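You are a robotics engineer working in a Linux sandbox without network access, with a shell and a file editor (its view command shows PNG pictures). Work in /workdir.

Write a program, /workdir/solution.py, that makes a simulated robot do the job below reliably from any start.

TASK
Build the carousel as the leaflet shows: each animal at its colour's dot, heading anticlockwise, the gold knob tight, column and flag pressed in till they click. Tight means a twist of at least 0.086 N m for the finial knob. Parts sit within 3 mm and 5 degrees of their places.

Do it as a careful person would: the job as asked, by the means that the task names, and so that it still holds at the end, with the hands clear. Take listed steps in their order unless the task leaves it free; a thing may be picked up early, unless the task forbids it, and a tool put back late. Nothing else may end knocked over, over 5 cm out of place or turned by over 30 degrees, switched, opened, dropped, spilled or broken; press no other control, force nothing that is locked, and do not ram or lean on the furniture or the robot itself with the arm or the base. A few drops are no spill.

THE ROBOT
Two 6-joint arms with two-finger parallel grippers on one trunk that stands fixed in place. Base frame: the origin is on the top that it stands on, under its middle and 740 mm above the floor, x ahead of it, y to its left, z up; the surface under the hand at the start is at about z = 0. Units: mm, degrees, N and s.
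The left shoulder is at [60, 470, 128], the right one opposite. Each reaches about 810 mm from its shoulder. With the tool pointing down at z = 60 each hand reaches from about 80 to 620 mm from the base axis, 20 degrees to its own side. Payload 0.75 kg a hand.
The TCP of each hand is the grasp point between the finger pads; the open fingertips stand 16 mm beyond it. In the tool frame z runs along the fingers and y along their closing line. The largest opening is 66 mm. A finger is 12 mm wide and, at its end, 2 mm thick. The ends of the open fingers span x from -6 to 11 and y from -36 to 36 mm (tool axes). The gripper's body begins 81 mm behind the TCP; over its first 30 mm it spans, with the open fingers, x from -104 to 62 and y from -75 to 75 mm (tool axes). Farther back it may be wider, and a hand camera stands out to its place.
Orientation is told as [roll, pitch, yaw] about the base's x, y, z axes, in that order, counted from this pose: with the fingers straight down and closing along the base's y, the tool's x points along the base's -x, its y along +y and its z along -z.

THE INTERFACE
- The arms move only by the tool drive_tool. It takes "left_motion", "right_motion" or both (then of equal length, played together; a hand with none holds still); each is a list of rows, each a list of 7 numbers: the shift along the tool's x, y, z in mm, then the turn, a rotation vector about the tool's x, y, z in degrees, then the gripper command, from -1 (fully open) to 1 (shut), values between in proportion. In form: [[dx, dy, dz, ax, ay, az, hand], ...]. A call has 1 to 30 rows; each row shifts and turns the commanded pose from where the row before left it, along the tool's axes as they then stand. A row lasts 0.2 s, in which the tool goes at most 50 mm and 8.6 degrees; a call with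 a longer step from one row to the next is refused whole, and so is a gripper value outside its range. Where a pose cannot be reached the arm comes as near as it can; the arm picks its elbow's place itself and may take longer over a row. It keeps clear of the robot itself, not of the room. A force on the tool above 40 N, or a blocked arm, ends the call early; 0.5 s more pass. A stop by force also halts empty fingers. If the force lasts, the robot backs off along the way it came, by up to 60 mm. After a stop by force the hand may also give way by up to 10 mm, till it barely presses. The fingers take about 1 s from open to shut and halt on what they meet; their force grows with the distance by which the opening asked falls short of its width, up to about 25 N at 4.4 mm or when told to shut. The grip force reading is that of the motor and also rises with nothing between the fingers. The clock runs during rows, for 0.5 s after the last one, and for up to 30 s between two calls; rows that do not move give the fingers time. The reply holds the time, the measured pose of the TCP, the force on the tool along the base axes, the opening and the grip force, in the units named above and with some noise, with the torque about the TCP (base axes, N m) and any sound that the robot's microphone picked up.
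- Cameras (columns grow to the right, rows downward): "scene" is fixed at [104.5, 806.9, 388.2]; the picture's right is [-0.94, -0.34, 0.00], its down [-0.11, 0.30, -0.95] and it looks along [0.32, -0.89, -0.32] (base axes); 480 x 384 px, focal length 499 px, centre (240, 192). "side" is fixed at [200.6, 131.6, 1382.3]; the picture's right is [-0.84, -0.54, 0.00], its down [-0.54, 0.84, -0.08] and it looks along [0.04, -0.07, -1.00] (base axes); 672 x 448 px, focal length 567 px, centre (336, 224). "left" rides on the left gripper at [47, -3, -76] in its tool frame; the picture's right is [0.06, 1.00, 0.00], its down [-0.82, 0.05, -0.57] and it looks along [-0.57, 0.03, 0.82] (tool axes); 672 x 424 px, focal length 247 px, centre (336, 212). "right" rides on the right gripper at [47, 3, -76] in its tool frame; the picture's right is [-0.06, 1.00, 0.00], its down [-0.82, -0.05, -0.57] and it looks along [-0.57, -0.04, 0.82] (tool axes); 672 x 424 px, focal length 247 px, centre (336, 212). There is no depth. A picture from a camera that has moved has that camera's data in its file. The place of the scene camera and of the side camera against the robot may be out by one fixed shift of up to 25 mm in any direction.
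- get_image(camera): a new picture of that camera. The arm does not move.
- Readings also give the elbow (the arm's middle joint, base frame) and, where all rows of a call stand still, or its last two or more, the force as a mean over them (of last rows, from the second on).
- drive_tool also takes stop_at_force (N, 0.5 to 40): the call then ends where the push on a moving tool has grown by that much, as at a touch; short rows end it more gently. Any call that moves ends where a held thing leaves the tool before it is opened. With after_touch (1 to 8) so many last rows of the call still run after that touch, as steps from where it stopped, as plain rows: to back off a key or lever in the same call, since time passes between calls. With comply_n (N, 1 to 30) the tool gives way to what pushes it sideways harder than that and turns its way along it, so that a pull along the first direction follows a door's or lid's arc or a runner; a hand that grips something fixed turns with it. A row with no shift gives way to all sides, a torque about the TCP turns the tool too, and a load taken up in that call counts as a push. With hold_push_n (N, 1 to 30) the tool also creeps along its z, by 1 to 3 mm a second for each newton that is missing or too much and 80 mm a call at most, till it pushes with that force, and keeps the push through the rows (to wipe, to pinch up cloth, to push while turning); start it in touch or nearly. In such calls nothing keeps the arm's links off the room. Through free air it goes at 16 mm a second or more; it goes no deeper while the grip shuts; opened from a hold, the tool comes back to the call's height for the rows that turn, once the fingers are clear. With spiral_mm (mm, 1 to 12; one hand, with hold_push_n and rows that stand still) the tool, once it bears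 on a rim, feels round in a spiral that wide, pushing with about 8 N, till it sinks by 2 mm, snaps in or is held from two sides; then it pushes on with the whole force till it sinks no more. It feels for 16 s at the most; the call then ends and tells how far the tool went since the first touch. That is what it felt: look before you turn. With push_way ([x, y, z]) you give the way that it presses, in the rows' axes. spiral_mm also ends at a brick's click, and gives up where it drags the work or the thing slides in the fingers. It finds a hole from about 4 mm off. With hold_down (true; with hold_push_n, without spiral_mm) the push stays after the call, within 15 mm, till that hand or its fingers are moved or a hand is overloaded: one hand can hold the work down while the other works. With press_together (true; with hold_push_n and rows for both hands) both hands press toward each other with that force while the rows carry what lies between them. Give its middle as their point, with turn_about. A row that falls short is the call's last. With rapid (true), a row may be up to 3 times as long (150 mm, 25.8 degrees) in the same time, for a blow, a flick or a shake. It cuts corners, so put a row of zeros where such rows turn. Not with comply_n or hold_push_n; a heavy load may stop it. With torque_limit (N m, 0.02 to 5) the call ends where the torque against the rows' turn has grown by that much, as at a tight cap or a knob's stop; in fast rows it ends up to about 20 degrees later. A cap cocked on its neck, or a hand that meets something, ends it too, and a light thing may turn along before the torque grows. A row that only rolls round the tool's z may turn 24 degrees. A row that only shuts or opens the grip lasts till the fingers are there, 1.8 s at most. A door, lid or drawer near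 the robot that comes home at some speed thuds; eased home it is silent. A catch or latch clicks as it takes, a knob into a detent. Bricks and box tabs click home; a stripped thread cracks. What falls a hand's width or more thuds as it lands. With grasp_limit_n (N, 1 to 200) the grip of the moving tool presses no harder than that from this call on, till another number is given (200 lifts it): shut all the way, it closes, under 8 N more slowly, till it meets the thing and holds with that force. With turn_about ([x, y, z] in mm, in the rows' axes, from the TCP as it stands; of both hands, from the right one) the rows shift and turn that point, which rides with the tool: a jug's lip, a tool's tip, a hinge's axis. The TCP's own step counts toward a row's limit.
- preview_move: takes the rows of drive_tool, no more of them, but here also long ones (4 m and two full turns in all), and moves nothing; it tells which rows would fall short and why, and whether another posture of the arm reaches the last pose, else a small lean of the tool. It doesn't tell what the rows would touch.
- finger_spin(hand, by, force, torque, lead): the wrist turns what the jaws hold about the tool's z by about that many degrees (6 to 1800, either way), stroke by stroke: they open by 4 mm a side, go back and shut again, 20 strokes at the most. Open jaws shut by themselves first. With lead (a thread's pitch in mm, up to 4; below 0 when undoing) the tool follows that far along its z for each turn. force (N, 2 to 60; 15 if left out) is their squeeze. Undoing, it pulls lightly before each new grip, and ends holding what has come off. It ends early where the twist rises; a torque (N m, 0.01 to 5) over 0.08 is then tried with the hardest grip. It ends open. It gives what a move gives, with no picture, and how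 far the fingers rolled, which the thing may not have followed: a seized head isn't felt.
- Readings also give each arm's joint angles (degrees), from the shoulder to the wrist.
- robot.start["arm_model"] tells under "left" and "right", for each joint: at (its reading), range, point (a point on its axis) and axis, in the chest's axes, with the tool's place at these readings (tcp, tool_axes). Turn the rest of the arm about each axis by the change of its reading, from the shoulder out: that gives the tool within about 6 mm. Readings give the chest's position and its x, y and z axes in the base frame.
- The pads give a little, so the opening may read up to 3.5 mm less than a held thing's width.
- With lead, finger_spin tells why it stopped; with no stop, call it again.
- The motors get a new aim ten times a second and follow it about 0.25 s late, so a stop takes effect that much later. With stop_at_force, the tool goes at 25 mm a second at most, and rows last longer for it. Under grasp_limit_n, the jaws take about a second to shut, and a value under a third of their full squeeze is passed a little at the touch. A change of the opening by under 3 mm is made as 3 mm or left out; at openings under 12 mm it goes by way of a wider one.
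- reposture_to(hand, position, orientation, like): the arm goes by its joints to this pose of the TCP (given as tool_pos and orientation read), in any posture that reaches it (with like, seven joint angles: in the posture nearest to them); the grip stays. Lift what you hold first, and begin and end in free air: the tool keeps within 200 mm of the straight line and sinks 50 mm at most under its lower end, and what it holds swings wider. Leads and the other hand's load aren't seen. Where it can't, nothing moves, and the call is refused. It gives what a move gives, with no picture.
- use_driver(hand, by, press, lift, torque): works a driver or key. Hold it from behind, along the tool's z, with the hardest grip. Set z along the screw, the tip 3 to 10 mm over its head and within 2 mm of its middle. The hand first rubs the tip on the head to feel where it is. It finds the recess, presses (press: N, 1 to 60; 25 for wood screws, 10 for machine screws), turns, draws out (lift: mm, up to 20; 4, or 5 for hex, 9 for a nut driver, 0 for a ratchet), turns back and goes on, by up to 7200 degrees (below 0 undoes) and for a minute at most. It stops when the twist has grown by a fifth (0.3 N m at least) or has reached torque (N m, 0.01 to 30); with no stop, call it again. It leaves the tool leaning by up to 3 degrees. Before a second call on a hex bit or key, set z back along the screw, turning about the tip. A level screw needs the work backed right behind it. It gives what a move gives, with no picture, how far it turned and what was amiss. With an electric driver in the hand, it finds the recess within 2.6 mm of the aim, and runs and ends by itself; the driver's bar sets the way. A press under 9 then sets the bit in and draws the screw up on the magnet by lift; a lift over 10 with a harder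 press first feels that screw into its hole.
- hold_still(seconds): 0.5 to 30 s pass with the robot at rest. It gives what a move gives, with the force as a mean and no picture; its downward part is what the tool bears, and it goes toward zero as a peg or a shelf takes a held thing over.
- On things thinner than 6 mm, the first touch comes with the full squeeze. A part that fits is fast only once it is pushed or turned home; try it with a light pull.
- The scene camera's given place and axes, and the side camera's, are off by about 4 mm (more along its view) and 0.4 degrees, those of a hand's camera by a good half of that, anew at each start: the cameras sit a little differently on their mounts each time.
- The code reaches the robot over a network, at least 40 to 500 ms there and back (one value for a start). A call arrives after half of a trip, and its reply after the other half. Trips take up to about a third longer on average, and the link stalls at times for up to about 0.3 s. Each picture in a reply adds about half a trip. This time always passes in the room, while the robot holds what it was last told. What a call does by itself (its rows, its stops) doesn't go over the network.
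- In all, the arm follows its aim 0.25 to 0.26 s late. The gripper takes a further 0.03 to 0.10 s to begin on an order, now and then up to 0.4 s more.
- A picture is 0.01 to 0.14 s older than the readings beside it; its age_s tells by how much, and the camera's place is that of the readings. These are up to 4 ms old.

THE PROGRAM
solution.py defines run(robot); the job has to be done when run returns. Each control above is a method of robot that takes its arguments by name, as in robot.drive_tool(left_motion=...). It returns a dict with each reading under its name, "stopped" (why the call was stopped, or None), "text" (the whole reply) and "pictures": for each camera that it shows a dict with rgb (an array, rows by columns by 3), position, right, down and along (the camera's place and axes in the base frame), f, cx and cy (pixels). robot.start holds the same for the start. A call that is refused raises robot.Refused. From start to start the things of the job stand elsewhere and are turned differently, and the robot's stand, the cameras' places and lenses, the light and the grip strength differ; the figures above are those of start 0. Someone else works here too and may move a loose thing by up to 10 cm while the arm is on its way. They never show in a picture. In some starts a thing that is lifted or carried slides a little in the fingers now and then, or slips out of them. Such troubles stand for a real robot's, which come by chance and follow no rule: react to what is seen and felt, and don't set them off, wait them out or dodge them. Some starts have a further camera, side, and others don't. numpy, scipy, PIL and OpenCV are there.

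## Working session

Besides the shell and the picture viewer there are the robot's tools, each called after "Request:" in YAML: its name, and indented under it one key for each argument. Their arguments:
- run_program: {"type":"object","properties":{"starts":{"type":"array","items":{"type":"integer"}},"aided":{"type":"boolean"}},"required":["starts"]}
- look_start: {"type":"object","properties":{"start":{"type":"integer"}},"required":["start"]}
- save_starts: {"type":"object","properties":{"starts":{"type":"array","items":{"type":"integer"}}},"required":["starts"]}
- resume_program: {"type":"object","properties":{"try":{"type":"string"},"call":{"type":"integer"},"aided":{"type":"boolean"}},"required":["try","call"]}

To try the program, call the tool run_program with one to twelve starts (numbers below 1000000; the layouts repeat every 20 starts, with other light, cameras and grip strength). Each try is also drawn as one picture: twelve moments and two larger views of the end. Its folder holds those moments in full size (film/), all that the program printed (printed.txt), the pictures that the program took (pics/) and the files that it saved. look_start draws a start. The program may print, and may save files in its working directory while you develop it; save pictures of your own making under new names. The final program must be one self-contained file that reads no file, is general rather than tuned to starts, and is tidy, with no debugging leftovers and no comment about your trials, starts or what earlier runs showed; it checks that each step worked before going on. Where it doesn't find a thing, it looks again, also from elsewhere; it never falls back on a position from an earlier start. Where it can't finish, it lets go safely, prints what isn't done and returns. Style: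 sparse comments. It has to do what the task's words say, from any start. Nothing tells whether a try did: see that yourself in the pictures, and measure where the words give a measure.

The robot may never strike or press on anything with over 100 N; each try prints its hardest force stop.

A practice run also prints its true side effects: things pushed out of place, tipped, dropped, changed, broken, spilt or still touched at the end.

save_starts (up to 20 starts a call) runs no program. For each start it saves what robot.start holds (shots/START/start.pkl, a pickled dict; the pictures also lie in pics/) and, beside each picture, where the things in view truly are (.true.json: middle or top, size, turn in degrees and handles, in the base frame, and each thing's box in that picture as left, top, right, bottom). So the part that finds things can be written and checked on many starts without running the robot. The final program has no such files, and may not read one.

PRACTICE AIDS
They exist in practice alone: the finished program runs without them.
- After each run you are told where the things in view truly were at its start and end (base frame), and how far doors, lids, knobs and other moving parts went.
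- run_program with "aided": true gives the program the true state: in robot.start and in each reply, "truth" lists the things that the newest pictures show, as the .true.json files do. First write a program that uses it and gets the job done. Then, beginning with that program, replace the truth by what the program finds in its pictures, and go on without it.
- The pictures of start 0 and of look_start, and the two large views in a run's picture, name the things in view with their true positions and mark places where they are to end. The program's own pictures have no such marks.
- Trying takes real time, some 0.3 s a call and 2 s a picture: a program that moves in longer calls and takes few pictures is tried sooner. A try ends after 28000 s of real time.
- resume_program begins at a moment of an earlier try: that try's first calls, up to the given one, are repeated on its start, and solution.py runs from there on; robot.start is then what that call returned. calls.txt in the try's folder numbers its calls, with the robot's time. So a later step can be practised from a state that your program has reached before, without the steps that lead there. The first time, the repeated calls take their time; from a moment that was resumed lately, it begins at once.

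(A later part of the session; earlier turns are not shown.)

Request:
run_program:
  starts: [300,301,302,303,304,305,306,307,308,309]
  aided: true

```text
start 300: the program ran to its end; ended at 2511 s after 693 calls; force stops 0; side effects: none; picture: runs/023_start300/film.png
truly, at the start (base frame, mm): carousel plinth middle [298.0, 32.0, 20.0], turned 169.0 degrees; wooden elephant middle [254.0, 356.0, 37.0], turned -92.0 degrees; wooden tiger middle [249.0, 250.0, 37.0], turned -92.0 degrees; wooden turtle middle [319.0, 355.0, 33.0], turned -92.0 degrees; wooden tapir middle [314.0, 244.0, 36.0], turned -92.0 degrees; striped pole middle [405.0, 383.0, 63.0], turned 178.0 degrees; striped pole middle [403.0, 327.0, 63.0], turned 178.0 degrees; striped pole middle [400.0, 271.0, 63.0], turned 178.0 degrees; striped pole middle [398.0, 215.0, 63.0], turned 178.0 degrees; carousel canopy middle [354.0, -298.0, 24.0], turned -177.0 degrees; centre column middle [251.0, -185.0, 82.0], turned -97.0 degrees; finial knob middle [223.0, -262.0, 16.0], turned 173.0 degrees; pennant flag middle [224.0, -347.0, 28.0], turned -97.0 degrees; carousel parts tray middle [323.0, -274.0, 10.0], turned -97.0 degrees; carousel parts tray middle [332.0, 302.0, 13.0], turned -92.0 degrees; carousel leaflet middle [595.0, 15.0, 133.0], turned -91.0 degrees
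truly, at the end (base frame, mm): carousel plinth middle [296.0, 31.0, 20.0], turned 171.0 degrees; wooden elephant middle [300.0, 86.0, 55.0], turned 170.0 degrees; wooden tiger middle [251.0, 186.0, 25.0], turned -95.0 degrees; wooden turtle middle [380.0, 247.0, 30.0], turned -74.0 degrees; wooden tapir middle [338.0, 274.0, 17.0], turned 6.0 degrees; striped pole middle [405.0, 383.0, 63.0], turned 178.0 degrees; striped pole middle [403.0, 327.0, 63.0], turned 178.0 degrees; striped pole middle [234.0, -13.0, 81.0], turned 120.0 degrees; striped pole middle [136.0, 115.0, 5.0], turned 29.0 degrees; carousel canopy middle [354.0, -298.0, 24.0], turned -177.0 degrees; centre column middle [251.0, -185.0, 82.0], turned -97.0 degrees; finial knob middle [223.0, -262.0, 16.0], turned 173.0 degrees; pennant flag middle [224.0, -347.0, 28.0], turned -97.0 degrees; carousel parts tray middle [323.0, -274.0, 10.0], turned -97.0 degrees; carousel parts tray middle [332.0, 302.0, 13.0], turned -92.0 degrees
trouble: the turtle slipped out
trouble: neither hand can bring the turtle to its place
trouble: neither hand can bring the turtle to its place
trouble: neither hand can bring the turtle to its place
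trouble: neither hand can bring the turtle to its place
trouble: neither hand can bring the turtle to its place
trouble: neither hand can bring the turtle to its place
trouble: the tapir slipped out
trouble: neither hand can bring the tapir to its place
trouble: neither hand can bring the tapir to its place
trouble: neither hand can bring the tapir to its place
trouble: neither hand can bring the tapir to its place
trouble: neither hand can bring the tapir to its place
trouble: neither hand can bring the tapir to its place
trouble: the tiger slipped out
trouble: the tiger is not where it was
trouble: the tiger is not between the fingers
trouble: the tiger is not where it was
trouble: reposture_to was refused: it found no way there; nothing moved
trouble: neither hand can bring the tiger to its place
trouble: neither hand can bring the tiger to its place
trouble: the elephant slipped out
trouble: the pole slipped out
trouble: the pole slipped out
trouble: the pole does not go home
trouble: the pole does not go home
trouble: the pole does not go home
trouble: the pole does not go home
trouble: the pole does not go home
not done: column, tiger, turtle, tapir, pole, pole, pole, canopy, knob, flag

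start 301: the program ran to its end; ended at 220 s after 72 calls; force stops 0; side effects: none; picture: runs/023_start301/film.png
truly, at the start (base frame, mm): carousel plinth middle [322.0, 47.0, 20.0], turned -22.0 degrees; wooden elephant middle [242.0, 361.0, 37.0], turned -90.0 degrees; wooden tiger middle [242.0, 255.0, 37.0], turned -90.0 degrees; wooden turtle middle [307.0, 362.0, 33.0], turned -90.0 degrees; wooden tapir middle [307.0, 251.0, 36.0], turned -90.0 degrees; striped pole middle [392.0, 394.0, 63.0], turned 180.0 degrees; striped pole middle [392.0, 338.0, 63.0], turned 180.0 degrees; striped pole middle [392.0, 282.0, 63.0], turned 180.0 degrees; striped pole middle [392.0, 226.0, 63.0], turned 180.0 degrees; carousel canopy middle [347.0, -281.0, 24.0], turned -177.0 degrees; centre column middle [244.0, -167.0, 82.0], turned -97.0 degrees; finial knob middle [216.0, -245.0, 16.0], turned 173.0 degrees; pennant flag middle [216.0, -329.0, 28.0], turned -97.0 degrees; carousel parts tray middle [316.0, -257.0, 10.0], turned -97.0 degrees; carousel parts tray middle [322.0, 310.0, 13.0], turned -90.0 degrees; carousel leaflet middle [588.0, 42.0, 133.0], turned -93.0 degrees
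truly, at the end (base frame, mm): carousel plinth middle [322.0, 47.0, 20.0], turned -22.0 degrees; wooden elephant middle [242.0, 361.0, 37.0], turned -90.0 degrees; wooden tiger middle [242.0, 255.0, 37.0], turned -90.0 degrees; wooden turtle middle [307.0, 362.0, 33.0], turned -90.0 degrees; wooden tapir middle [307.0, 251.0, 36.0], turned -90.0 degrees; striped pole middle [392.0, 394.0, 63.0], turned 180.0 degrees; striped pole middle [392.0, 338.0, 63.0], turned 180.0 degrees; striped pole middle [392.0, 282.0, 63.0], turned 180.0 degrees; striped pole middle [392.0, 226.0, 63.0], turned 180.0 degrees; carousel canopy middle [347.0, -281.0, 24.0], turned -177.0 degrees; centre column middle [267.0, -208.0, 19.0], turned 159.0 degrees; finial knob middle [199.0, -254.0, 16.0], turned 178.0 degrees; pennant flag middle [216.0, -329.0, 28.0], turned -97.0 degrees; carousel parts tray middle [322.0, 310.0, 13.0], turned -90.0 degrees; carousel parts tray middle [316.0, -257.0, 10.0], turned -97.0 degrees
trouble: the column slipped out
trouble: the column is not where it was
trouble: neither hand can bring the column to its place
trouble: neither hand can bring the column to its place
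trouble: neither hand can bring the column to its place
trouble: neither hand can bring the column to its place
trouble: neither hand can bring the column to its place
not done: column, tiger, turtle, tapir, elephant, pole, pole, pole, pole, canopy, knob, flag

start 302: the program ran to its end; ended at 1782 s after 596 calls; force stops 0; side effects: none; picture: runs/023_start302/film.png
truly, at the start (base frame, mm): carousel plinth middle [363.0, 27.0, 20.0], turned -28.0 degrees; wooden elephant middle [242.0, 361.0, 37.0], turned -90.0 degrees; wooden tiger middle [242.0, 255.0, 37.0], turned -90.0 degrees; wooden turtle middle [307.0, 362.0, 33.0], turned -90.0 degrees; wooden tapir middle [307.0, 251.0, 36.0], turned -90.0 degrees; striped pole middle [392.0, 394.0, 63.0], turned 180.0 degrees; striped pole middle [392.0, 338.0, 63.0], turned 180.0 degrees; striped pole middle [392.0, 282.0, 63.0], turned 180.0 degrees; striped pole middle [392.0, 226.0, 63.0], turned 180.0 degrees; carousel canopy middle [353.0, -288.0, 24.0], turned -176.0 degrees; centre column middle [249.0, -176.0, 82.0], turned -96.0 degrees; finial knob middle [222.0, -253.0, 16.0], turned 174.0 degrees; pennant flag middle [223.0, -338.0, 28.0], turned -96.0 degrees; carousel parts tray middle [322.0, 310.0, 13.0], turned -90.0 degrees; carousel parts tray middle [322.0, -264.0, 10.0], turned -96.0 degrees; carousel leaflet middle [597.0, 30.0, 133.0], turned -90.0 degrees
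truly, at the end (base frame, mm): carousel plinth middle [344.0, -46.0, 20.0], turned -31.0 degrees; wooden elephant middle [319.0, -95.0, 55.0], turned -31.0 degrees; wooden tiger middle [246.0, 112.0, 19.0], turned -65.0 degrees; wooden turtle middle [370.0, 3.0, 51.0], turned 149.0 degrees; wooden tapir middle [295.0, -21.0, 54.0], turned -121.0 degrees; striped pole middle [576.0, 336.0, 5.0], turned 119.0 degrees; striped pole middle [417.0, -28.0, 81.0], turned 135.0 degrees; striped pole middle [415.0, 130.0, 63.0], turned 158.0 degrees; striped pole middle [394.0, 78.0, 63.0], turned 162.0 degrees; carousel canopy middle [353.0, -288.0, 24.0], turned -176.0 degrees; centre column middle [249.0, -176.0, 82.0], turned -96.0 degrees; finial knob middle [222.0, -253.0, 16.0], turned 174.0 degrees; pennant flag middle [223.0, -338.0, 28.0], turned -96.0 degrees; carousel parts tray middle [322.0, -264.0, 10.0], turned -96.0 degrees; carousel parts tray middle [359.0, 182.0, 13.0], turned -111.0 degrees
trouble: the tiger slipped out
trouble: the tiger is not where it was
trouble: the tiger is not where it was
trouble: neither hand can bring the tiger to its place
trouble: neither hand can bring the tiger to its place
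trouble: neither hand can bring the tiger to its place
trouble: neither hand can bring the tiger to its place
trouble: the elephant slipped out
trouble: the turtle slipped out
trouble: the carousel is not where it was
trouble: the tapir is not where it was
trouble: the pole slipped out
trouble: the pole slipped out
trouble: neither hand can bring the pole to its place
trouble: neither hand can bring the pole to its place
trouble: neither hand can bring the pole to its place
trouble: neither hand can bring the pole to its place
trouble: neither hand can bring the pole to its place
not done: column, tiger, pole, pole, pole, canopy, knob, flag

start 303: the program ran to its end; ended at 503 s after 244 calls; force stops 0; side effects: none; picture: runs/023_start303/film.png
truly, at the start (base frame, mm): carousel plinth middle [346.0, 40.0, 20.0], turned 75.0 degrees; wooden elephant middle [242.0, 361.0, 37.0], turned -90.0 degrees; wooden tiger middle [242.0, 255.0, 37.0], turned -90.0 degrees; wooden turtle middle [307.0, 362.0, 33.0], turned -90.0 degrees; wooden tapir middle [307.0, 251.0, 36.0], turned -90.0 degrees; striped pole middle [392.0, 394.0, 63.0], turned 180.0 degrees; striped pole middle [392.0, 338.0, 63.0], turned 180.0 degrees; striped pole middle [392.0, 282.0, 63.0], turned 180.0 degrees; striped pole middle [392.0, 226.0, 63.0], turned 180.0 degrees; carousel canopy middle [353.0, -274.0, 24.0], turned -166.0 degrees; centre column middle [230.0, -183.0, 82.0], turned -86.0 degrees; finial knob middle [218.0, -264.0, 16.0], turned -176.0 degrees; pennant flag middle [235.0, -347.0, 28.0], turned -86.0 degrees; carousel parts tray middle [322.0, 310.0, 13.0], turned -90.0 degrees; carousel parts tray middle [318.0, -256.0, 10.0], turned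 -86.0 degrees; carousel leaflet middle [589.0, 70.0, 133.0], turned -89.0 degrees
truly, at the end (base frame, mm): carousel plinth middle [346.0, 39.0, 20.0], turned 75.0 degrees; wooden elephant middle [242.0, 361.0, 37.0], turned -90.0 degrees; wooden tiger middle [242.0, 255.0, 37.0], turned -90.0 degrees; wooden turtle middle [307.0, 362.0, 33.0], turned -90.0 degrees; wooden tapir middle [307.0, 251.0, 36.0], turned -90.0 degrees; striped pole middle [392.0, 394.0, 63.0], turned 180.0 degrees; striped pole middle [392.0, 338.0, 63.0], turned 180.0 degrees; striped pole middle [392.0, 282.0, 63.0], turned 180.0 degrees; striped pole middle [392.0, 226.0, 63.0], turned 180.0 degrees; carousel canopy middle [347.0, 39.0, 145.0], turned 165.0 degrees; centre column middle [346.0, 39.0, 100.0], turned -103.0 degrees; finial knob middle [250.0, -351.0, 18.0], turned -118.0 degrees; pennant flag middle [227.0, -353.0, 25.0], turned -106.0 degrees; carousel parts tray middle [322.0, 310.0, 13.0], turned -90.0 degrees; carousel parts tray middle [318.0, -256.0, 10.0], turned -86.0 degrees
trouble: the canopy slipped out
trouble: the knob slipped out
trouble: neither hand can bring the knob to its place
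trouble: neither hand can bring the knob to its place
trouble: neither hand can bring the knob to its place
trouble: neither hand can bring the knob to its place
trouble: neither hand can bring the knob to its place
trouble: neither hand can bring the knob to its place
not done: tiger, turtle, tapir, elephant, pole, pole, pole, pole, knob, flag

start 304: the program ran to its end; ended at 1657 s after 518 calls; force stops 0; side effects: none; picture: runs/023_start304/film.png
truly, at the start (base frame, mm): carousel plinth middle [290.0, 69.0, 20.0], turned 105.0 degrees; wooden elephant middle [242.0, 411.0, 37.0], turned -90.0 degrees; wooden tiger middle [242.0, 305.0, 37.0], turned -90.0 degrees; wooden turtle middle [307.0, 412.0, 33.0], turned -90.0 degrees; wooden tapir middle [307.0, 301.0, 36.0], turned -90.0 degrees; striped pole middle [392.0, 444.0, 63.0], turned 180.0 degrees; striped pole middle [392.0, 388.0, 63.0], turned 180.0 degrees; striped pole middle [392.0, 332.0, 63.0], turned 180.0 degrees; striped pole middle [392.0, 276.0, 63.0], turned 180.0 degrees; carousel canopy middle [347.0, -207.0, 24.0], turned -168.0 degrees; centre column middle [228.0, -111.0, 82.0], turned -88.0 degrees; finial knob middle [213.0, -191.0, 16.0], turned -178.0 degrees; pennant flag middle [225.0, -275.0, 28.0], turned -88.0 degrees; carousel parts tray middle [313.0, -188.0, 10.0], turned -88.0 degrees; carousel parts tray middle [322.0, 360.0, 13.0], turned -90.0 degrees; carousel leaflet middle [586.0, 80.0, 133.0], turned -87.0 degrees
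truly, at the end (base frame, mm): carousel plinth middle [290.0, 69.0, 20.0], turned 105.0 degrees; wooden elephant middle [334.0, 354.0, 11.0], turned -8.0 degrees; wooden tiger middle [275.0, 122.0, 55.0], turned -165.0 degrees; wooden turtle middle [361.0, 177.0, 7.0], turned -92.0 degrees; wooden tapir middle [173.0, 165.0, 23.0], turned 123.0 degrees; striped pole middle [392.0, 445.0, 63.0], turned -180.0 degrees; striped pole middle [392.0, 389.0, 63.0], turned -180.0 degrees; striped pole middle [476.0, 243.0, 5.0], turned -177.0 degrees; striped pole middle [416.0, 116.0, 5.0], turned -147.0 degrees; carousel canopy middle [347.0, -207.0, 24.0], turned -168.0 degrees; centre column middle [228.0, -111.0, 82.0], turned -88.0 degrees; finial knob middle [213.0, -191.0, 16.0], turned -178.0 degrees; pennant flag middle [225.0, -275.0, 28.0], turned -88.0 degrees; carousel parts tray middle [322.0, 361.0, 13.0], turned -90.0 degrees; carousel parts tray middle [313.0, -188.0, 10.0], turned -88.0 degrees
trouble: the tapir slipped out
trouble: the tapir slipped out
trouble: the tapir does not show over its place
trouble: the tapir does not show over its place
trouble: the tapir does not show over its place
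trouble: the tapir does not show over its place
trouble: the tapir does not show over its place
trouble: the elephant slipped out
trouble: neither hand can bring the elephant to its place
trouble: neither hand can bring the elephant to its place
trouble: neither hand can bring the elephant to its place
trouble: neither hand can bring the elephant to its place
trouble: neither hand can bring the elephant to its place
trouble: neither hand can bring the elephant to its place
trouble: the turtle slipped out
trouble: neither hand can bring the turtle to its place
trouble: neither hand can bring the turtle to its place
trouble: neither hand can bring the turtle to its place
trouble: neither hand can bring the turtle to its place
trouble: neither hand can bring the turtle to its place
trouble: neither hand can bring the turtle to its place
trouble: the tiger slipped out
trouble: the pole slipped out
trouble: neither hand can bring the pole to its place
trouble: neither hand can bring the pole to its place
trouble: neither hand can bring the pole to its place
trouble: neither hand can bring the pole to its place
trouble: neither hand can bring the pole to its place
trouble: neither hand can bring the pole to its place
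trouble: the pole slipped out
trouble: neither hand can bring the pole to its place
trouble: neither hand can bring the pole to its place
trouble: neither hand can bring the pole to its place
trouble: neither hand can bring the pole to its place
trouble: neither hand can bring the pole to its place
trouble: neither hand can bring the pole to its place
not done: column, turtle, tapir, elephant, pole, pole, pole, pole, canopy, knob, flag

start 305: the program ran to its end; ended at 169 s after 64 calls; force stops 0; side effects: none; picture: runs/023_start305/film.png
truly, at the start (base frame, mm): carousel plinth middle [253.0, 78.0, 20.0], turned -15.0 degrees; wooden elephant middle [249.0, 404.0, 37.0], turned -89.0 degrees; wooden tiger middle [251.0, 299.0, 37.0], turned -89.0 degrees; wooden turtle middle [314.0, 408.0, 33.0], turned -89.0 degrees; wooden tapir middle [316.0, 296.0, 36.0], turned -89.0 degrees; striped pole middle [398.0, 441.0, 63.0], turned -179.0 degrees; striped pole middle [399.0, 385.0, 63.0], turned -179.0 degrees; striped pole middle [401.0, 329.0, 63.0], turned -179.0 degrees; striped pole middle [402.0, 273.0, 63.0], turned -179.0 degrees; carousel canopy middle [343.0, -229.0, 24.0], turned -170.0 degrees; centre column middle [227.0, -130.0, 82.0], turned -90.0 degrees; finial knob middle [209.0, -210.0, 16.0], turned -180.0 degrees; pennant flag middle [220.0, -294.0, 28.0], turned -90.0 degrees; carousel parts tray middle [309.0, -209.0, 10.0], turned -90.0 degrees; carousel parts tray middle [330.0, 356.0, 13.0], turned -89.0 degrees; carousel leaflet middle [588.0, 105.0, 133.0], turned -91.0 degrees
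truly, at the end (base frame, mm): carousel plinth middle [253.0, 78.0, 20.0], turned -15.0 degrees; wooden elephant middle [249.0, 404.0, 37.0], turned -89.0 degrees; wooden tiger middle [251.0, 299.0, 37.0], turned -89.0 degrees; wooden turtle middle [314.0, 408.0, 33.0], turned -89.0 degrees; wooden tapir middle [316.0, 296.0, 36.0], turned -89.0 degrees; striped pole middle [398.0, 441.0, 63.0], turned -179.0 degrees; striped pole middle [399.0, 385.0, 63.0], turned -179.0 degrees; striped pole middle [401.0, 329.0, 63.0], turned -179.0 degrees; striped pole middle [402.0, 273.0, 63.0], turned -179.0 degrees; carousel canopy middle [344.0, -229.0, 24.0], turned -170.0 degrees; centre column middle [244.0, -204.0, 19.0], turned -18.0 degrees; finial knob middle [209.0, -210.0, 16.0], turned -180.0 degrees; pennant flag middle [185.0, -278.0, 12.0], turned 120.0 degrees; carousel parts tray middle [330.0, 356.0, 13.0], turned -89.0 degrees; carousel parts tray middle [309.0, -209.0, 10.0], turned -90.0 degrees
trouble: the column slipped out
trouble: neither hand can bring the column to its place
trouble: neither hand can bring the column to its place
trouble: neither hand can bring the column to its place
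trouble: neither hand can bring the column to its place
trouble: neither hand can bring the column to its place
trouble: neither hand can bring the column to its place
not done: column, tiger, turtle, tapir, elephant, pole, pole, pole, pole, canopy, knob, flag

start 306: the program ran to its end; ended at 1391 s after 502 calls; force stops 3, the hardest at 40 N; side effects: none; picture: runs/023_start306/film.png
truly, at the start (base frame, mm): carousel plinth middle [294.0, 52.0, 20.0], turned 73.0 degrees; wooden elephant middle [242.0, 361.0, 37.0], turned -90.0 degrees; wooden tiger middle [242.0, 255.0, 37.0], turned -90.0 degrees; wooden turtle middle [307.0, 362.0, 33.0], turned -90.0 degrees; wooden tapir middle [307.0, 251.0, 36.0], turned -90.0 degrees; striped pole middle [392.0, 394.0, 63.0], turned 180.0 degrees; striped pole middle [392.0, 338.0, 63.0], turned 180.0 degrees; striped pole middle [392.0, 282.0, 63.0], turned 180.0 degrees; striped pole middle [392.0, 226.0, 63.0], turned 180.0 degrees; carousel canopy middle [356.0, -270.0, 24.0], turned -170.0 degrees; centre column middle [240.0, -170.0, 82.0], turned -90.0 degrees; finial knob middle [222.0, -250.0, 16.0], turned 180.0 degrees; pennant flag middle [232.0, -334.0, 28.0], turned -90.0 degrees; carousel parts tray middle [322.0, 310.0, 13.0], turned -90.0 degrees; carousel parts tray middle [322.0, -250.0, 10.0], turned -90.0 degrees; carousel leaflet middle [578.0, -22.0, 133.0], turned -91.0 degrees
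truly, at the end (base frame, mm): carousel plinth middle [294.0, 52.0, 20.0], turned 73.0 degrees; wooden elephant middle [456.0, 121.0, 7.0], turned 17.0 degrees; wooden tiger middle [311.0, 104.0, 55.0], turned 163.0 degrees; wooden turtle middle [328.0, 288.0, 16.0], turned 51.0 degrees; wooden tapir middle [161.0, 50.0, 7.0], turned 83.0 degrees; striped pole middle [392.0, 394.0, 63.0], turned 180.0 degrees; striped pole middle [392.0, 338.0, 63.0], turned 180.0 degrees; striped pole middle [397.0, 106.0, 5.0], turned -175.0 degrees; striped pole middle [329.0, -15.0, 81.0], turned 131.0 degrees; carousel canopy middle [356.0, -270.0, 24.0], turned -170.0 degrees; centre column middle [240.0, -170.0, 82.0], turned -90.0 degrees; finial knob middle [222.0, -250.0, 16.0], turned 180.0 degrees; pennant flag middle [232.0, -334.0, 28.0], turned -90.0 degrees; carousel parts tray middle [322.0, 310.0, 13.0], turned -90.0 degrees; carousel parts tray middle [322.0, -250.0, 10.0], turned -90.0 degrees
trouble: the elephant slipped out
trouble: neither hand can bring the elephant to its place
trouble: neither hand can bring the elephant to its place
trouble: neither hand can bring the elephant to its place
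trouble: neither hand can bring the elephant to its place
trouble: neither hand can bring the elephant to its place
trouble: neither hand can bring the elephant to its place
trouble: the tapir slipped out
trouble: the tapir does not show over its place
trouble: the tapir does not show over its place
trouble: the tapir does not show over its place
trouble: the tapir is not between the fingers
trouble: the tapir is not between the fingers
trouble: the tapir is not where it was
trouble: the tiger slipped out
trouble: the tiger is not where it was
trouble: the turtle slipped out
trouble: neither hand can bring the turtle to its place
trouble: neither hand can bring the turtle to its place
trouble: neither hand can bring the turtle to its place
trouble: neither hand can bring the turtle to its place
trouble: neither hand can bring the turtle to its place
trouble: neither hand can bring the turtle to its place
trouble: the pole slipped out
trouble: the pole is not where it was
trouble: neither hand can bring the pole to its place
trouble: neither hand can bring the pole to its place
trouble: neither hand can bring the pole to its place
trouble: neither hand can bring the pole to its place
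trouble: neither hand can bring the pole to its place
not done: column, turtle, tapir, elephant, pole, pole, pole, canopy, knob, flag

start 307: the program ran to its end; ended at 1116 s after 633 calls; force stops 0; side effects: none; picture: runs/023_start307/film.png
truly, at the start (base frame, mm): carousel plinth middle [315.0, 77.0, 20.0], turned -168.0 degrees; wooden elephant middle [207.0, 410.0, 37.0], turned -91.0 degrees; wooden tiger middle [206.0, 304.0, 37.0], turned -91.0 degrees; wooden turtle middle [272.0, 410.0, 33.0], turned -91.0 degrees; wooden tapir middle [271.0, 299.0, 36.0], turned -91.0 degrees; striped pole middle [358.0, 441.0, 63.0], turned 179.0 degrees; striped pole middle [357.0, 385.0, 63.0], turned 179.0 degrees; striped pole middle [356.0, 329.0, 63.0], turned 179.0 degrees; striped pole middle [355.0, 273.0, 63.0], turned 179.0 degrees; carousel canopy middle [294.0, -204.0, 24.0], turned -167.0 degrees; centre column middle [172.0, -111.0, 82.0], turned -87.0 degrees; finial knob middle [159.0, -191.0, 16.0], turned -177.0 degrees; pennant flag middle [173.0, -275.0, 28.0], turned -87.0 degrees; carousel leaflet middle [542.0, 33.0, 133.0], turned -91.0 degrees; carousel parts tray middle [259.0, -186.0, 10.0], turned -87.0 degrees; carousel parts tray middle [286.0, 358.0, 13.0], turned -91.0 degrees
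truly, at the end (base frame, mm): carousel plinth middle [313.0, 77.0, 20.0], turned -169.0 degrees; wooden elephant middle [207.0, 410.0, 37.0], turned -91.0 degrees; wooden tiger middle [206.0, 304.0, 37.0], turned -91.0 degrees; wooden turtle middle [272.0, 410.0, 33.0], turned -91.0 degrees; wooden tapir middle [271.0, 299.0, 36.0], turned -91.0 degrees; striped pole middle [358.0, 441.0, 63.0], turned 179.0 degrees; striped pole middle [357.0, 385.0, 63.0], turned 179.0 degrees; striped pole middle [356.0, 329.0, 63.0], turned 179.0 degrees; striped pole middle [355.0, 273.0, 63.0], turned 179.0 degrees; carousel canopy middle [313.0, 76.0, 145.0], turned 101.0 degrees; centre column middle [313.0, 77.0, 100.0], turned -79.0 degrees; finial knob middle [313.0, 77.0, 177.0], turned 70.0 degrees; pennant flag middle [309.0, 85.0, 206.0], turned 117.0 degrees; carousel parts tray middle [286.0, 358.0, 13.0], turned -91.0 degrees; carousel parts tray middle [258.0, -186.0, 10.0], turned -87.0 degrees
trouble: the column does not go in
trouble: the canopy slipped out
trouble: the knob slipped out
trouble: the flag slipped out
not done: tiger, turtle, tapir, elephant, pole, pole, pole, pole

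start 308: the program ran to its end; ended at 1396 s after 487 calls; force stops 0; side effects: none; picture: runs/023_start308/film.png
truly, at the start (base frame, mm): carousel plinth middle [353.0, 15.0, 20.0], turned 86.0 degrees; wooden elephant middle [254.0, 337.0, 37.0], turned -93.0 degrees; wooden tiger middle [248.0, 231.0, 37.0], turned -93.0 degrees; wooden turtle middle [319.0, 335.0, 33.0], turned -93.0 degrees; wooden tapir middle [313.0, 224.0, 36.0], turned -93.0 degrees; striped pole middle [405.0, 362.0, 63.0], turned 177.0 degrees; striped pole middle [402.0, 306.0, 63.0], turned 177.0 degrees; striped pole middle [399.0, 250.0, 63.0], turned 177.0 degrees; striped pole middle [396.0, 194.0, 63.0], turned 177.0 degrees; carousel canopy middle [347.0, -288.0, 24.0], turned -178.0 degrees; centre column middle [245.0, -174.0, 82.0], turned -98.0 degrees; finial knob middle [217.0, -250.0, 16.0], turned 172.0 degrees; pennant flag middle [216.0, -335.0, 28.0], turned -98.0 degrees; carousel parts tray middle [316.0, -264.0, 10.0], turned -98.0 degrees; carousel parts tray middle [331.0, 282.0, 13.0], turned -93.0 degrees; carousel leaflet middle [588.0, 31.0, 133.0], turned -88.0 degrees
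truly, at the end (base frame, mm): carousel plinth middle [365.0, 29.0, 20.0], turned 86.0 degrees; wooden elephant middle [419.0, 29.0, 55.0], turned 86.0 degrees; wooden tiger middle [368.0, 84.0, 55.0], turned 176.0 degrees; wooden turtle middle [317.0, 313.0, 18.0], turned 172.0 degrees; wooden tapir middle [368.0, 168.0, 17.0], turned -165.0 degrees; striped pole middle [405.0, 363.0, 63.0], turned 177.0 degrees; striped pole middle [403.0, 307.0, 63.0], turned 177.0 degrees; striped pole middle [400.0, 251.0, 63.0], turned 177.0 degrees; striped pole middle [308.0, -102.0, 5.0], turned 58.0 degrees; carousel canopy middle [347.0, -288.0, 24.0], turned -178.0 degrees; centre column middle [245.0, -174.0, 82.0], turned -98.0 degrees; finial knob middle [217.0, -250.0, 16.0], turned 172.0 degrees; pennant flag middle [216.0, -335.0, 28.0], turned -98.0 degrees; carousel parts tray middle [316.0, -264.0, 10.0], turned -98.0 degrees; carousel parts tray middle [331.0, 282.0, 13.0], turned -93.0 degrees
trouble: the tapir slipped out
trouble: neither hand can bring the tapir to its place
trouble: neither hand can bring the tapir to its place
trouble: neither hand can bring the tapir to its place
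trouble: neither hand can bring the tapir to its place
trouble: neither hand can bring the tapir to its place
trouble: neither hand can bring the tapir to its place
trouble: the elephant slipped out
trouble: the turtle slipped out
trouble: neither hand can bring the turtle to its place
trouble: neither hand can bring the turtle to its place
trouble: neither hand can bring the turtle to its place
trouble: neither hand can bring the turtle to its place
trouble: neither hand can bring the turtle to its place
trouble: neither hand can bring the turtle to its place
trouble: the tiger slipped out
trouble: the pole slipped out
trouble: the pole slipped out
trouble: neither hand can bring the pole to its place
trouble: neither hand can bring the pole to its place
trouble: neither hand can bring the pole to its place
trouble: neither hand can bring the pole to its place
trouble: neither hand can bring the pole to its place
trouble: neither hand can bring the pole to its place
trouble: neither hand can bring the pole to its place
trouble: neither hand can bring the pole to its place
trouble: neither hand can bring the pole to its place
trouble: neither hand can bring the pole to its place
trouble: neither hand can bring the pole to its place
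trouble: neither hand can bring the pole to its place
not done: column, turtle, tapir, pole, pole, pole, pole, canopy, knob, flag

start 309: the program ran to its end; ended at 1092 s after 479 calls; force stops 0; side effects: none; picture: runs/023_start309/film.png
truly, at the start (base frame, mm): carousel plinth middle [340.0, 36.0, 20.0], turned 36.0 degrees; wooden elephant middle [242.0, 361.0, 37.0], turned -90.0 degrees; wooden tiger middle [242.0, 255.0, 37.0], turned -90.0 degrees; wooden turtle middle [307.0, 362.0, 33.0], turned -90.0 degrees; wooden tapir middle [307.0, 251.0, 36.0], turned -90.0 degrees; striped pole middle [392.0, 394.0, 63.0], turned 180.0 degrees; striped pole middle [392.0, 338.0, 63.0], turned 180.0 degrees; striped pole middle [392.0, 282.0, 63.0], turned 180.0 degrees; striped pole middle [392.0, 226.0, 63.0], turned 180.0 degrees; carousel canopy middle [345.0, -275.0, 24.0], turned -171.0 degrees; centre column middle [230.0, -173.0, 82.0], turned -91.0 degrees; finial knob middle [211.0, -253.0, 16.0], turned 179.0 degrees; pennant flag middle [220.0, -337.0, 28.0], turned -91.0 degrees; carousel leaflet middle [593.0, -16.0, 133.0], turned -91.0 degrees; carousel parts tray middle [311.0, -254.0, 10.0], turned -91.0 degrees; carousel parts tray middle [322.0, 310.0, 13.0], turned -90.0 degrees
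truly, at the end (base frame, mm): carousel plinth middle [334.0, 62.0, 20.0], turned 36.0 degrees; wooden elephant middle [242.0, 361.0, 37.0], turned -90.0 degrees; wooden tiger middle [242.0, 255.0, 37.0], turned -90.0 degrees; wooden turtle middle [307.0, 362.0, 33.0], turned -90.0 degrees; wooden tapir middle [307.0, 251.0, 36.0], turned -90.0 degrees; striped pole middle [392.0, 394.0, 63.0], turned 180.0 degrees; striped pole middle [392.0, 338.0, 63.0], turned 180.0 degrees; striped pole middle [392.0, 282.0, 63.0], turned 180.0 degrees; striped pole middle [392.0, 226.0, 63.0], turned 180.0 degrees; carousel canopy middle [334.0, 61.0, 145.0], turned 126.0 degrees; centre column middle [334.0, 62.0, 100.0], turned -52.0 degrees; finial knob middle [-5.0, -186.0, 14.0], turned 0.0 degrees; pennant flag middle [220.0, -337.0, 28.0], turned -91.0 degrees; carousel parts tray middle [322.0, 310.0, 13.0], turned -90.0 degrees; carousel parts tray middle [311.0, -254.0, 10.0], turned -91.0 degrees
trouble: the column slipped out
trouble: the column does not show over its place
trouble: the column does not show over its place
trouble: the column does not show over its place
trouble: the carousel is not where it was
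trouble: the canopy slipped out
trouble: the knob slipped out
trouble: neither hand can bring the knob to its place
trouble: neither hand can bring the knob to its place
trouble: neither hand can bring the knob to its place
trouble: neither hand can bring the knob to its place
trouble: neither hand can bring the knob to its place
trouble: neither hand can bring the knob to its place
not done: tiger, turtle, tapir, elephant, pole, pole, pole, pole, knob, flag
```

```bash
cd /workdir; cp dev/v7/solution_022.py solution.py; cat dev/plan.py; cat dev/kit.py
```

```text
from sight import *


# ---------------------------------------------------------------- planning

LIFT = 40.0
TAKING, LEAVING = 18.0, 8.0
NO_MOVE = np.inf, None, None, None
EASY, DETOUR = 8.0, 1.5


def standoff(kind, grip):
    """How far the tool has to stay back from a grip for the part to be clear of the fingers."""
    X = apply(inv(grip.T), kind.cloud)
    return max(35.0, 26 - X[abs(X[:, 0]) < 25, 2].min())


@functools.cache
def clear_grips(kind, upright):
    """The grips that the fingers come to without brushing the part."""
    def clear(grip):
        X, boxes = apply(inv(grip.T), kind.cloud), hand_boxes(grip.width + LEAVING)
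        return min(box_distance(boxes, X + UP * back) for back in range(0, 60, 6)) > 1.5

    return [grip for grip in (kind.upright_grips if upright else kind.side_grips) if clear(grip)]


class Planner:
    """Chooses the hand and the grip that take a part from one pose to another."""

    def __init__(self, rig, part):
        self.rig, self.part, self.kind, self.known = rig, part, part.kind, {}
        self.spaces = {hand: Space(hand, [part], alone=True) for hand in rig.hands}

    def remembered(self, key, T, reckon):
        key = (*key, *np.rint(T[:3] * [50, 50, 50, 1]).ravel())
            self.known[key] = reckon()

    def posture(self, hand, T, rise):
        def reckon():
            q = hand.chain.joints(T)
            room = min(hand.room(T), hand.room(above(T, rise))) if hand.chain.room(q) > -8 else -1
            if room <= 0:
                return np.inf
            elbow = np.degrees(hand.joints_for(above(T, rise - 14))[2])
            return max(0, 25 - room) / 15 + (max(0, 32 - elbow) / 5) ** 2 + abs(q[3]) + abs(q[5]) / 2

        return self.remembered((hand.name, rise), T, reckon)

    def crowding(self, hand, grip, T, rise, spare):
        def reckon():
            back = standoff(self.kind, grip)
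            stations = [(behind(T, back * share), grip.width + spare) for share in (0, 0.3, 0.6, 1)]
            stations += [(above(T, height), grip.width - 1.5) for height in (0, rise)]
            gap = min(self.spaces[hand].gap(*station) for station in stations)
            return max(0, 12 - gap) ** 2 / 25 if gap > 1 and hand.room(behind(T, back)) > 0 else np.inf

        return self.remembered((hand.name, rise, spare, grip.width), T, reckon)

    def leaving(self, hand, grip, goals, final):
        """The cheapest (cost, pose) of such goals, for a part that is held so."""
        rise, best = self.kind.depth + self.kind.rise if final else LIFT, (np.inf, None)
        bounds = [(cost + self.posture(hand, goal @ grip.T, rise), goal) for cost, goal in goals]
        for bound, goal in sorted(bounds, key=lambda option: option[0]):
            if bound >= best[0]:
                break
            cost = bound + self.crowding(hand, grip, goal @ grip.T, rise, LEAVING)
            best = (cost, goal) if cost < best[0] else best
        return best

    def moves(self, starts, goals, final):
        """The cheapest (cost, hand, grip, goal) from each start; None stands for the part as it is held."""
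        kind, part, found = self.kind, self.part, []
        leaving = functools.cache(lambda hand, grip: self.leaving(hand, grip, goals, final))
        for start in starts:
            if start is None:
                options = [(0, hand, Grip(inv(part.local), hand.grip.width, 0, hand.grip.final))
                           for hand in self.rig.hands if hand.held is part]
            else:
                ways = clear_grips(kind, bool(tilt_of(start) < 45))
                options = [(grip.cost + self.posture(hand, start @ grip.T, LIFT), hand, grip)
                           for hand in self.rig.hands for grip in ways if grip.final or not final]
            best = NO_MOVE
            for bound, hand, grip in sorted(options, key=lambda option: option[0]):
                if bound < best[0] and (grip.final or not final):
                    cost = bound + (0 if start is None else self.crowding(hand, grip, start @ grip.T, LIFT, TAKING))
                    more, goal = leaving(hand, grip) if cost < best[0] else (np.inf, None)
                    best = (cost + more, hand, grip, goal) if cost + more < best[0] else best
            found.append(best)
        return found

    def rests(self, lying):
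        """Poses in which the part could be left: on bare places of the table, or else where it was at first."""
        kind, rig, home, turns = self.kind, self.rig, self.part.home, [pose(R=rz(yaw)) for yaw in range(0, 360, 30)]
        shapes = turns * kind.stands + kind.lying()[::2] * lying
        spots = np.array([(x, y, 0) for x in range(130, int(rig.back) - 25, 15) for y in range(-300, 301, 15)], float)
        room = np.minimum(cKDTree(rig.stock).query(spots[:, :2])[0] - 70,
                          cKDTree(self.spaces[rig.left].points[:, :2]).query(spots[:, :2])[0])
        chosen = []
        for k in np.argsort(-room):
            if len(chosen) < 5 and all(norm(spots[k] - spots[c]) > 45 for c in chosen):
                chosen.append(k)
        homes = [] if kind.stands and kind.holder or home is None else [home @ turn for turn in turns]
        return homes + [pose(spots[k]) @ T for T in shapes for k in chosen
                        if room[k] > np.linalg.norm(apply(T, kind.hull)[:, :2], axis=1).max() + 5]

    def holes(self, goals):
        """A pole can wait for another grip in the seat of another pole; the (cost from there on, pose) of those."""
        holes = [self.rig.plinth.T @ other.seats[0] for other in self.rig.parts
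                 if other.kind is self.kind and other is not self.part and not other.built]
        return [(move[0] + DETOUR, hole @ pose(R=rz(yaw)))
                for move, hole in zip(self.moves(holes, goals, True), holes) for yaw in range(0, 360, 15)]

    def next_move(self, start, seats, regrip=False):
        """(hand, grip, goal, whether that is a seat), by way of other places only where that is much easier."""
        goals = [(0, seat) for seat in seats]
        best, final = NO_MOVE if regrip else self.moves([start], goals, True)[0], True
        if best[0] > EASY / 2:
            best = min(best, self.moves([start], self.holes(goals), True)[0], key=lambda move: move[0])
        rests = self.rests(start is None or bool(tilt_of(start) > 45))
        for stops in range(3):
            if best[0] < (np.inf if stops else EASY):
                break
            costs = [move[0] + DETOUR for move in self.moves(rests, goals, stops == 0)]
            goals = [(cost, rest) for cost, rest in zip(costs, rests) if cost < np.inf]
            rests = [rest for cost, rest in zip(costs, rests) if cost == np.inf]
            move = self.moves([start], goals, False)[0]
            if move[0] < best[0]:
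                best, final = move, False
        if not best[1]:
            raise Trouble(f'neither hand can bring the {self.part.name} to its place')
        return *best[1:], final
from kin import *


# ---------------------------------------------------------------- the kit

ANY, BLACK, HOLE, WOOD, RED, WHITE, YELLOW, GOLD, BLUE, PALE, GREEN, MOSS, ORANGE, HAND, BAND = range(15)
VAGUE = (BAND,)
SHADES = np.log(12 + np.array([
    (185, 165, 138), (35, 32, 30), (85, 55, 30), (220, 170, 105), (150, 30, 28), (205, 192, 172), (200, 150, 22),
    (165, 118, 38), (45, 82, 132), (110, 130, 145), (95, 155, 108), (45, 85, 52), (195, 88, 30), (30, 27, 24),
    (170, 90, 50)], float))


def contrast(a, b):
    """Weights on log RGB that tell paint b from paint a, mostly by hue, and the step to expect."""
    step = SHADES[b] - SHADES[a]
    grey = step.mean(-1, keepdims=True)
    dark = np.isin([a, b], (BLACK, HOLE, MOSS, HAND))
    weights = unit(np.where(dark.any(0)[:, None], grey + 0 * step, step - 0.85 * grey))
    vague = np.isin([a, b], VAGUE).any(0) | dark.all(0)
    return weights, np.where(vague, 0, (weights * step).sum(-1))


class Grip:
    """A way to hold a part: the tool's pose in the part's frame; final if the part can be mounted so."""

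    def __init__(self, T, width, cost, final):
        self.T, self.width, self.cost, self.final = T, width, cost, final


def grips(points, pad, width, best, leans, headings=range(0, 360, 15), final=True):
    """The earlier points and the leans near the best one are preferred."""
    return [Grip(behind(leaning(point, heading, lean), pad), width, 0.5 * i + abs(abs(lean) - best) / 20, final)
            for i, point in enumerate(points) for heading in headings for lean in leans]


X_UP, Y_UP, Y_DOWN, UPSIDE_DOWN = map(rot, np.radians([(0, -90, 0), (90, 0, 0), (-90, 0, 0), (180, 0, 0)]))


class Kind:
    """A part's shape and how to handle it.

    It looks the same after a turn by period (0: round) and much the same after the twins' turns. It takes the
    upright grips where it stands and the side grips where it lies in one of its falls. Depth is how far it sinks
    into its seat, and rise how far over the seat's mouth it is brought first.
    """

    def __init__(self, pieces, period, twins=(), span=None, step=15, holder=(), upright=(), falls=(), side=(),
                 stands=True, depth=0.0, rise=25.0):
        self.pieces, self.holder, self.period, self.step = pieces, list(holder), period, step
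        self.twins, self.span = [pose(R=rz(yaw)) for yaw in twins], span or period or 1
        self.upright_grips, self.side_grips, self.falls, self.stands = upright, side, falls, stands
        self.depth, self.rise = depth, rise
        cloud = np.vstack([piece.points() for piece in pieces])
        self.cloud = cloud[np.unique(np.rint(cloud / 3.5), axis=0, return_index=True)[1]]
        self.middle = UP * cloud[:, 2].max() / 2
        self.hull = cloud[ConvexHull(cloud).vertices]

    def resting(self, R):
        """That attitude, on the ground and with the part's middle over the origin."""
        return pose(-np.r_[(R @ self.middle)[:2], (self.hull @ R[2]).min()], R)

    def standing(self):
        return [pose(R=rz(yaw)) for yaw in np.arange(0, self.span, self.step)]

    def lying(self):
        return [self.resting(rz(yaw) @ R) for R in self.falls for yaw in range(0, 360, 15)]


DECK = 40.0
TRAY_FLOOR = 4.0
DOTS = ORANGE, GREEN, BLACK, BLUE


def plinth():
    rim, square, long, wide, hole, dot = 89.4, 11.3, 18.3, 7.2, 5.3, 7.9
    pieces = [Cone(90, 90, 0, DECK - 0.15, BAND), Cone(rim, rim, DECK - 0.15, DECK, WOOD),
              block(-square, square, -square, square, DECK, DECK + 0.05, HOLE)]
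    for k, paint in enumerate(DOTS):
        pieces += [Cone(dot, dot, DECK + 0.25, DECK + 0.45, paint, polar(76, 90 * k)),
                   Cone(hole, hole, DECK, DECK + 0.05, HOLE, polar(75, 90 * k + 45)),
                   Plate([rect(55 - wide, 55 + wide, -long, long) @ rz(90 * k)[:2, :2].T], DECK, DECK + 0.05, HOLE)]
    return pieces


def animal(paint, shapes, mark, marks):
    """Heads along x, with the origin under the middle of its tab."""
    long, wide, thick = 17.4, 6.8, 7.0
    legs = [rect(-18.0, -9.4, 21, 40), rect(4.9, 13.8, 21, 40)]
    pieces = ([block(-long, long, -wide, wide, 0, 20.7, paint)]
              + [Plate([shape], -thick, thick, paint, 'xzy') for shape in legs + shapes]
              + [Plate([shape], y, y + 0.15, mark, 'xzy') for shape in marks for y in (-thick - 0.15, thick)])
    rails = [block(-17, 17, y, y + 5, 0, 8, BAND) for y in (-12.5, 7.5)]
    ways = [grip for heading, side in ((0, 1), (180, -1)) for lean in range(-40, 56, 5)
            for grip in grips([(-2 - 6 * side * np.sign(lean), 0, 47)], 8, 2 * thick, 30, [lean], [heading])]
    by_tab = [grip for y, way in itertools.product((-1, 1), repeat=2)
              for lean, z in ((45, 6), (55, 8), (70, 9), (90, 10), (110, 10), (130, 10))
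              for grip in grips([(0, 1.5 * y, z)], 16, 2 * long, 50, [way * lean], [-90 * y * way], False)]
    return Kind(pieces, 360, twins=[180], holder=rails, upright=ways, falls=(Y_UP, Y_DOWN), side=by_tab, depth=18.0)


def tiger():
    return animal(ORANGE, [bar(-11.2, 45.2, 7.9, 45.2, 9.0), oval(17.6, 54.3, 10.0, 8.9), oval(13.7, 64.0, 3.0),
                           bar(-17.8, 47.4, -25.3, 54.6, 2.5), bar(-25.1, 53.9, -25.2, 64.0, 2.5)],
                  BLACK, [rect(-13.3, -10.6, 44.0, 52.8) + [7 * k, 0] for k in range(3)])


def elephant():
    return animal(BLUE, [oval(-3.1, 46.5, 18.6, 14.8), oval(14.7, 54.4, 10.9, 10.9), bar(23.2, 52.0, 26.9, 33.8, 3.4)],
                  PALE, [oval(8.8, 52.6, 6.0, 9.1)])


def turtle():
    spots = [oval(-13.9 + 11 * k, 37.4, 4.4) for k in range(3)] + [oval(-7.9 + 10 * k, 48.3, 4.4) for k in range(2)]
    return animal(GREEN, [oval(-2.9, 28.7, 21.9, 28.4)[:17], oval(23.0, 45.3, 6.8, 5.4),
                          bar(13.3, 31.7, 22.1, 43.2, 3.3)], MOSS, spots)


def tapir():
    return animal(BLACK, [oval(-3.4, 46.7, 19.4, 13.4), oval(16.7, 48.1, 9.5, 7.1), bar(22.5, 47.6, 27.3, 41.2, 2.9),
                          oval(12.5, 59.8, 2.8, 4.3)],
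                  WHITE, [oval(-9.3, 48.7, 11.9, 10.1)])


STRIPES = 26.9 + 15.1 * np.arange(-1, 6)
ASLANT = 45, 55, 70, 90, -45, -55, -70, -90


def pole():
    pieces = ([Cone(5, 5, 0, 112, WHITE), Cone(5, 2.2, 112, 118, WHITE)]
              + [Cone(5.05, 5.05, z - 3.5, z + 3.5, RED) for z in STRIPES[1:-1]])
    points = [(0, 0, z) for z in (75, 95, 50)]
    aslant = [grip for lean in ASLANT + (130, -130)
              for grip in grips(points, 13 if 60 < abs(lean) < 120 else 15.5, 10, 55, [lean], [0, 180])]
    return Kind(pieces, 0, holder=[Cone(9, 9, 0, 22, BAND)], stands=False, depth=18.0,
                upright=grips(points[:2], 4, 10, 35, (20, 35, 50)), falls=[X_UP], side=aslant)


PEG, SHOULDER, HUB_TOP, KNOB_TOP = 17.6, 103.6, 39.6, 23.6
SQUARE_PEG = block(-10.9, 10.9, -10.9, 10.9, 0, PEG, WOOD)


def column():
    """Its square peg is too like the plinth's wood to be fitted, so it stands here as a vague round."""
    body, flange, dowel = 12.9, 15.9, 6.0
    pieces = [Cone(15, 15, 0, PEG, BAND), Cone(flange, flange, PEG, 25.6, YELLOW), Cone(body, body, 20, 98, YELLOW),
              Cone(flange, flange, 95.9, SHOULDER, YELLOW), Cone(dowel, dowel, SHOULDER, 155.2, WOOD)]
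    return Kind(pieces, 0, holder=[Cone(19, 19, 0, 16, BAND)], depth=PEG,
                upright=grips([(0, 0, SHOULDER + 14)], 8, 2 * dowel, 15, (5, 15, 25)),
                falls=[X_UP], side=grips([(0, 0, 55)], 8, 2 * body, 50, ASLANT, [0, 180]))


def canopy():
    a = np.linspace(0, 360, 96, endpoint=False)
    holes = [oval(*polar(75, 45 + 90 * k), 6.2) for k in range(4)]
    stripes = 8, -11.25, 22.5, WHITE
    plate, knee, waist, hub, bore = 8.0, 40.6, 15.1, 16.8, 6.4
    pieces = [Plate([polar(85.6 + 4.0 * abs(np.cos(np.radians(6 * a))), a)] + holes, 0, plate, RED),
              Cone(62.8, knee, plate, waist, RED, sectors=stripes), Cone(knee, 15, waist, 28.9, RED, sectors=stripes),
              Cone(hub, hub, 26, HUB_TOP, RED), Cone(bore, bore, 39.65, 39.75, BLACK)]
    ways = grips([(0, 0, 35)], 11, 2 * hub, 10, (0, 10, 20, 30))
    return Kind(pieces, 90, twins=[45], span=45, step=5, upright=ways, depth=51.6, rise=18)


def knob():
    base, rim, neck, bore = 14.9, 11.8, 11.0, 3.6
    pieces = [Cone(base, base, 0, rim, GOLD), Cone(base, 13.6, rim, 15.0, GOLD), Cone(neck, neck, 12, KNOB_TOP, GOLD),
              Cone(bore, bore, 23.65, 23.75, BLACK)]
    ways = grips([(0, 0, 9)], 11, 2 * base, 10, (0, 10, 20, 30))
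    aslant = (grips([(0, 0, 8)], 13, 2 * base, 50, (50, 90, -90), (0, 180), final=False)
              + grips([(0, 0, 7)], 11, 2 * base, 130, (130, -130), range(0, 360, 30), final=False))
    return Kind(pieces, 0, upright=ways, falls=(X_UP, UPSIDE_DOWN), side=aslant, depth=6.0, rise=16)


def flag():
    collar, stick, half, low = 7.8, 2.5, 1.5, 7.6
    pieces = [Cone(3, 3, 0, low, WOOD), Cone(collar, collar, low, 18.4, BLUE), Cone(stick, stick, 17, 47.2, WOOD),
              Plate([[(2, 30.6), (25.0, 38.0), (2, 45.6)]], -half, half, BLUE, 'xzy')]
    by_stick = [grip for lean in (10, 20, 30, 40, -10, -20, -30)
                for grip in grips([(0, 0, 20.6 + polar(1, abs(lean)) @ [5, 7])], 11, 2 * stick, 20, [lean], [0, 180])]
    by_collar = grips([(0, 0, 15.5)], 13.5, 2 * collar, 50, ASLANT, range(60, 301, 15))
    return Kind(pieces, 360, step=24, holder=[Cone(8, 8, 0, 7, BAND)], stands=False, depth=low, rise=18,
                upright=by_stick, falls=(Y_UP, Y_DOWN), side=by_collar)


PLINTH = Kind(plinth(), 360, span=90, step=6)
ANIMALS = {'tiger': tiger(), 'turtle': turtle(), 'tapir': tapir(), 'elephant': elephant()}
COLUMN, POLE, CANOPY, KNOB, FLAG = column(), pole(), canopy(), knob(), flag()
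```

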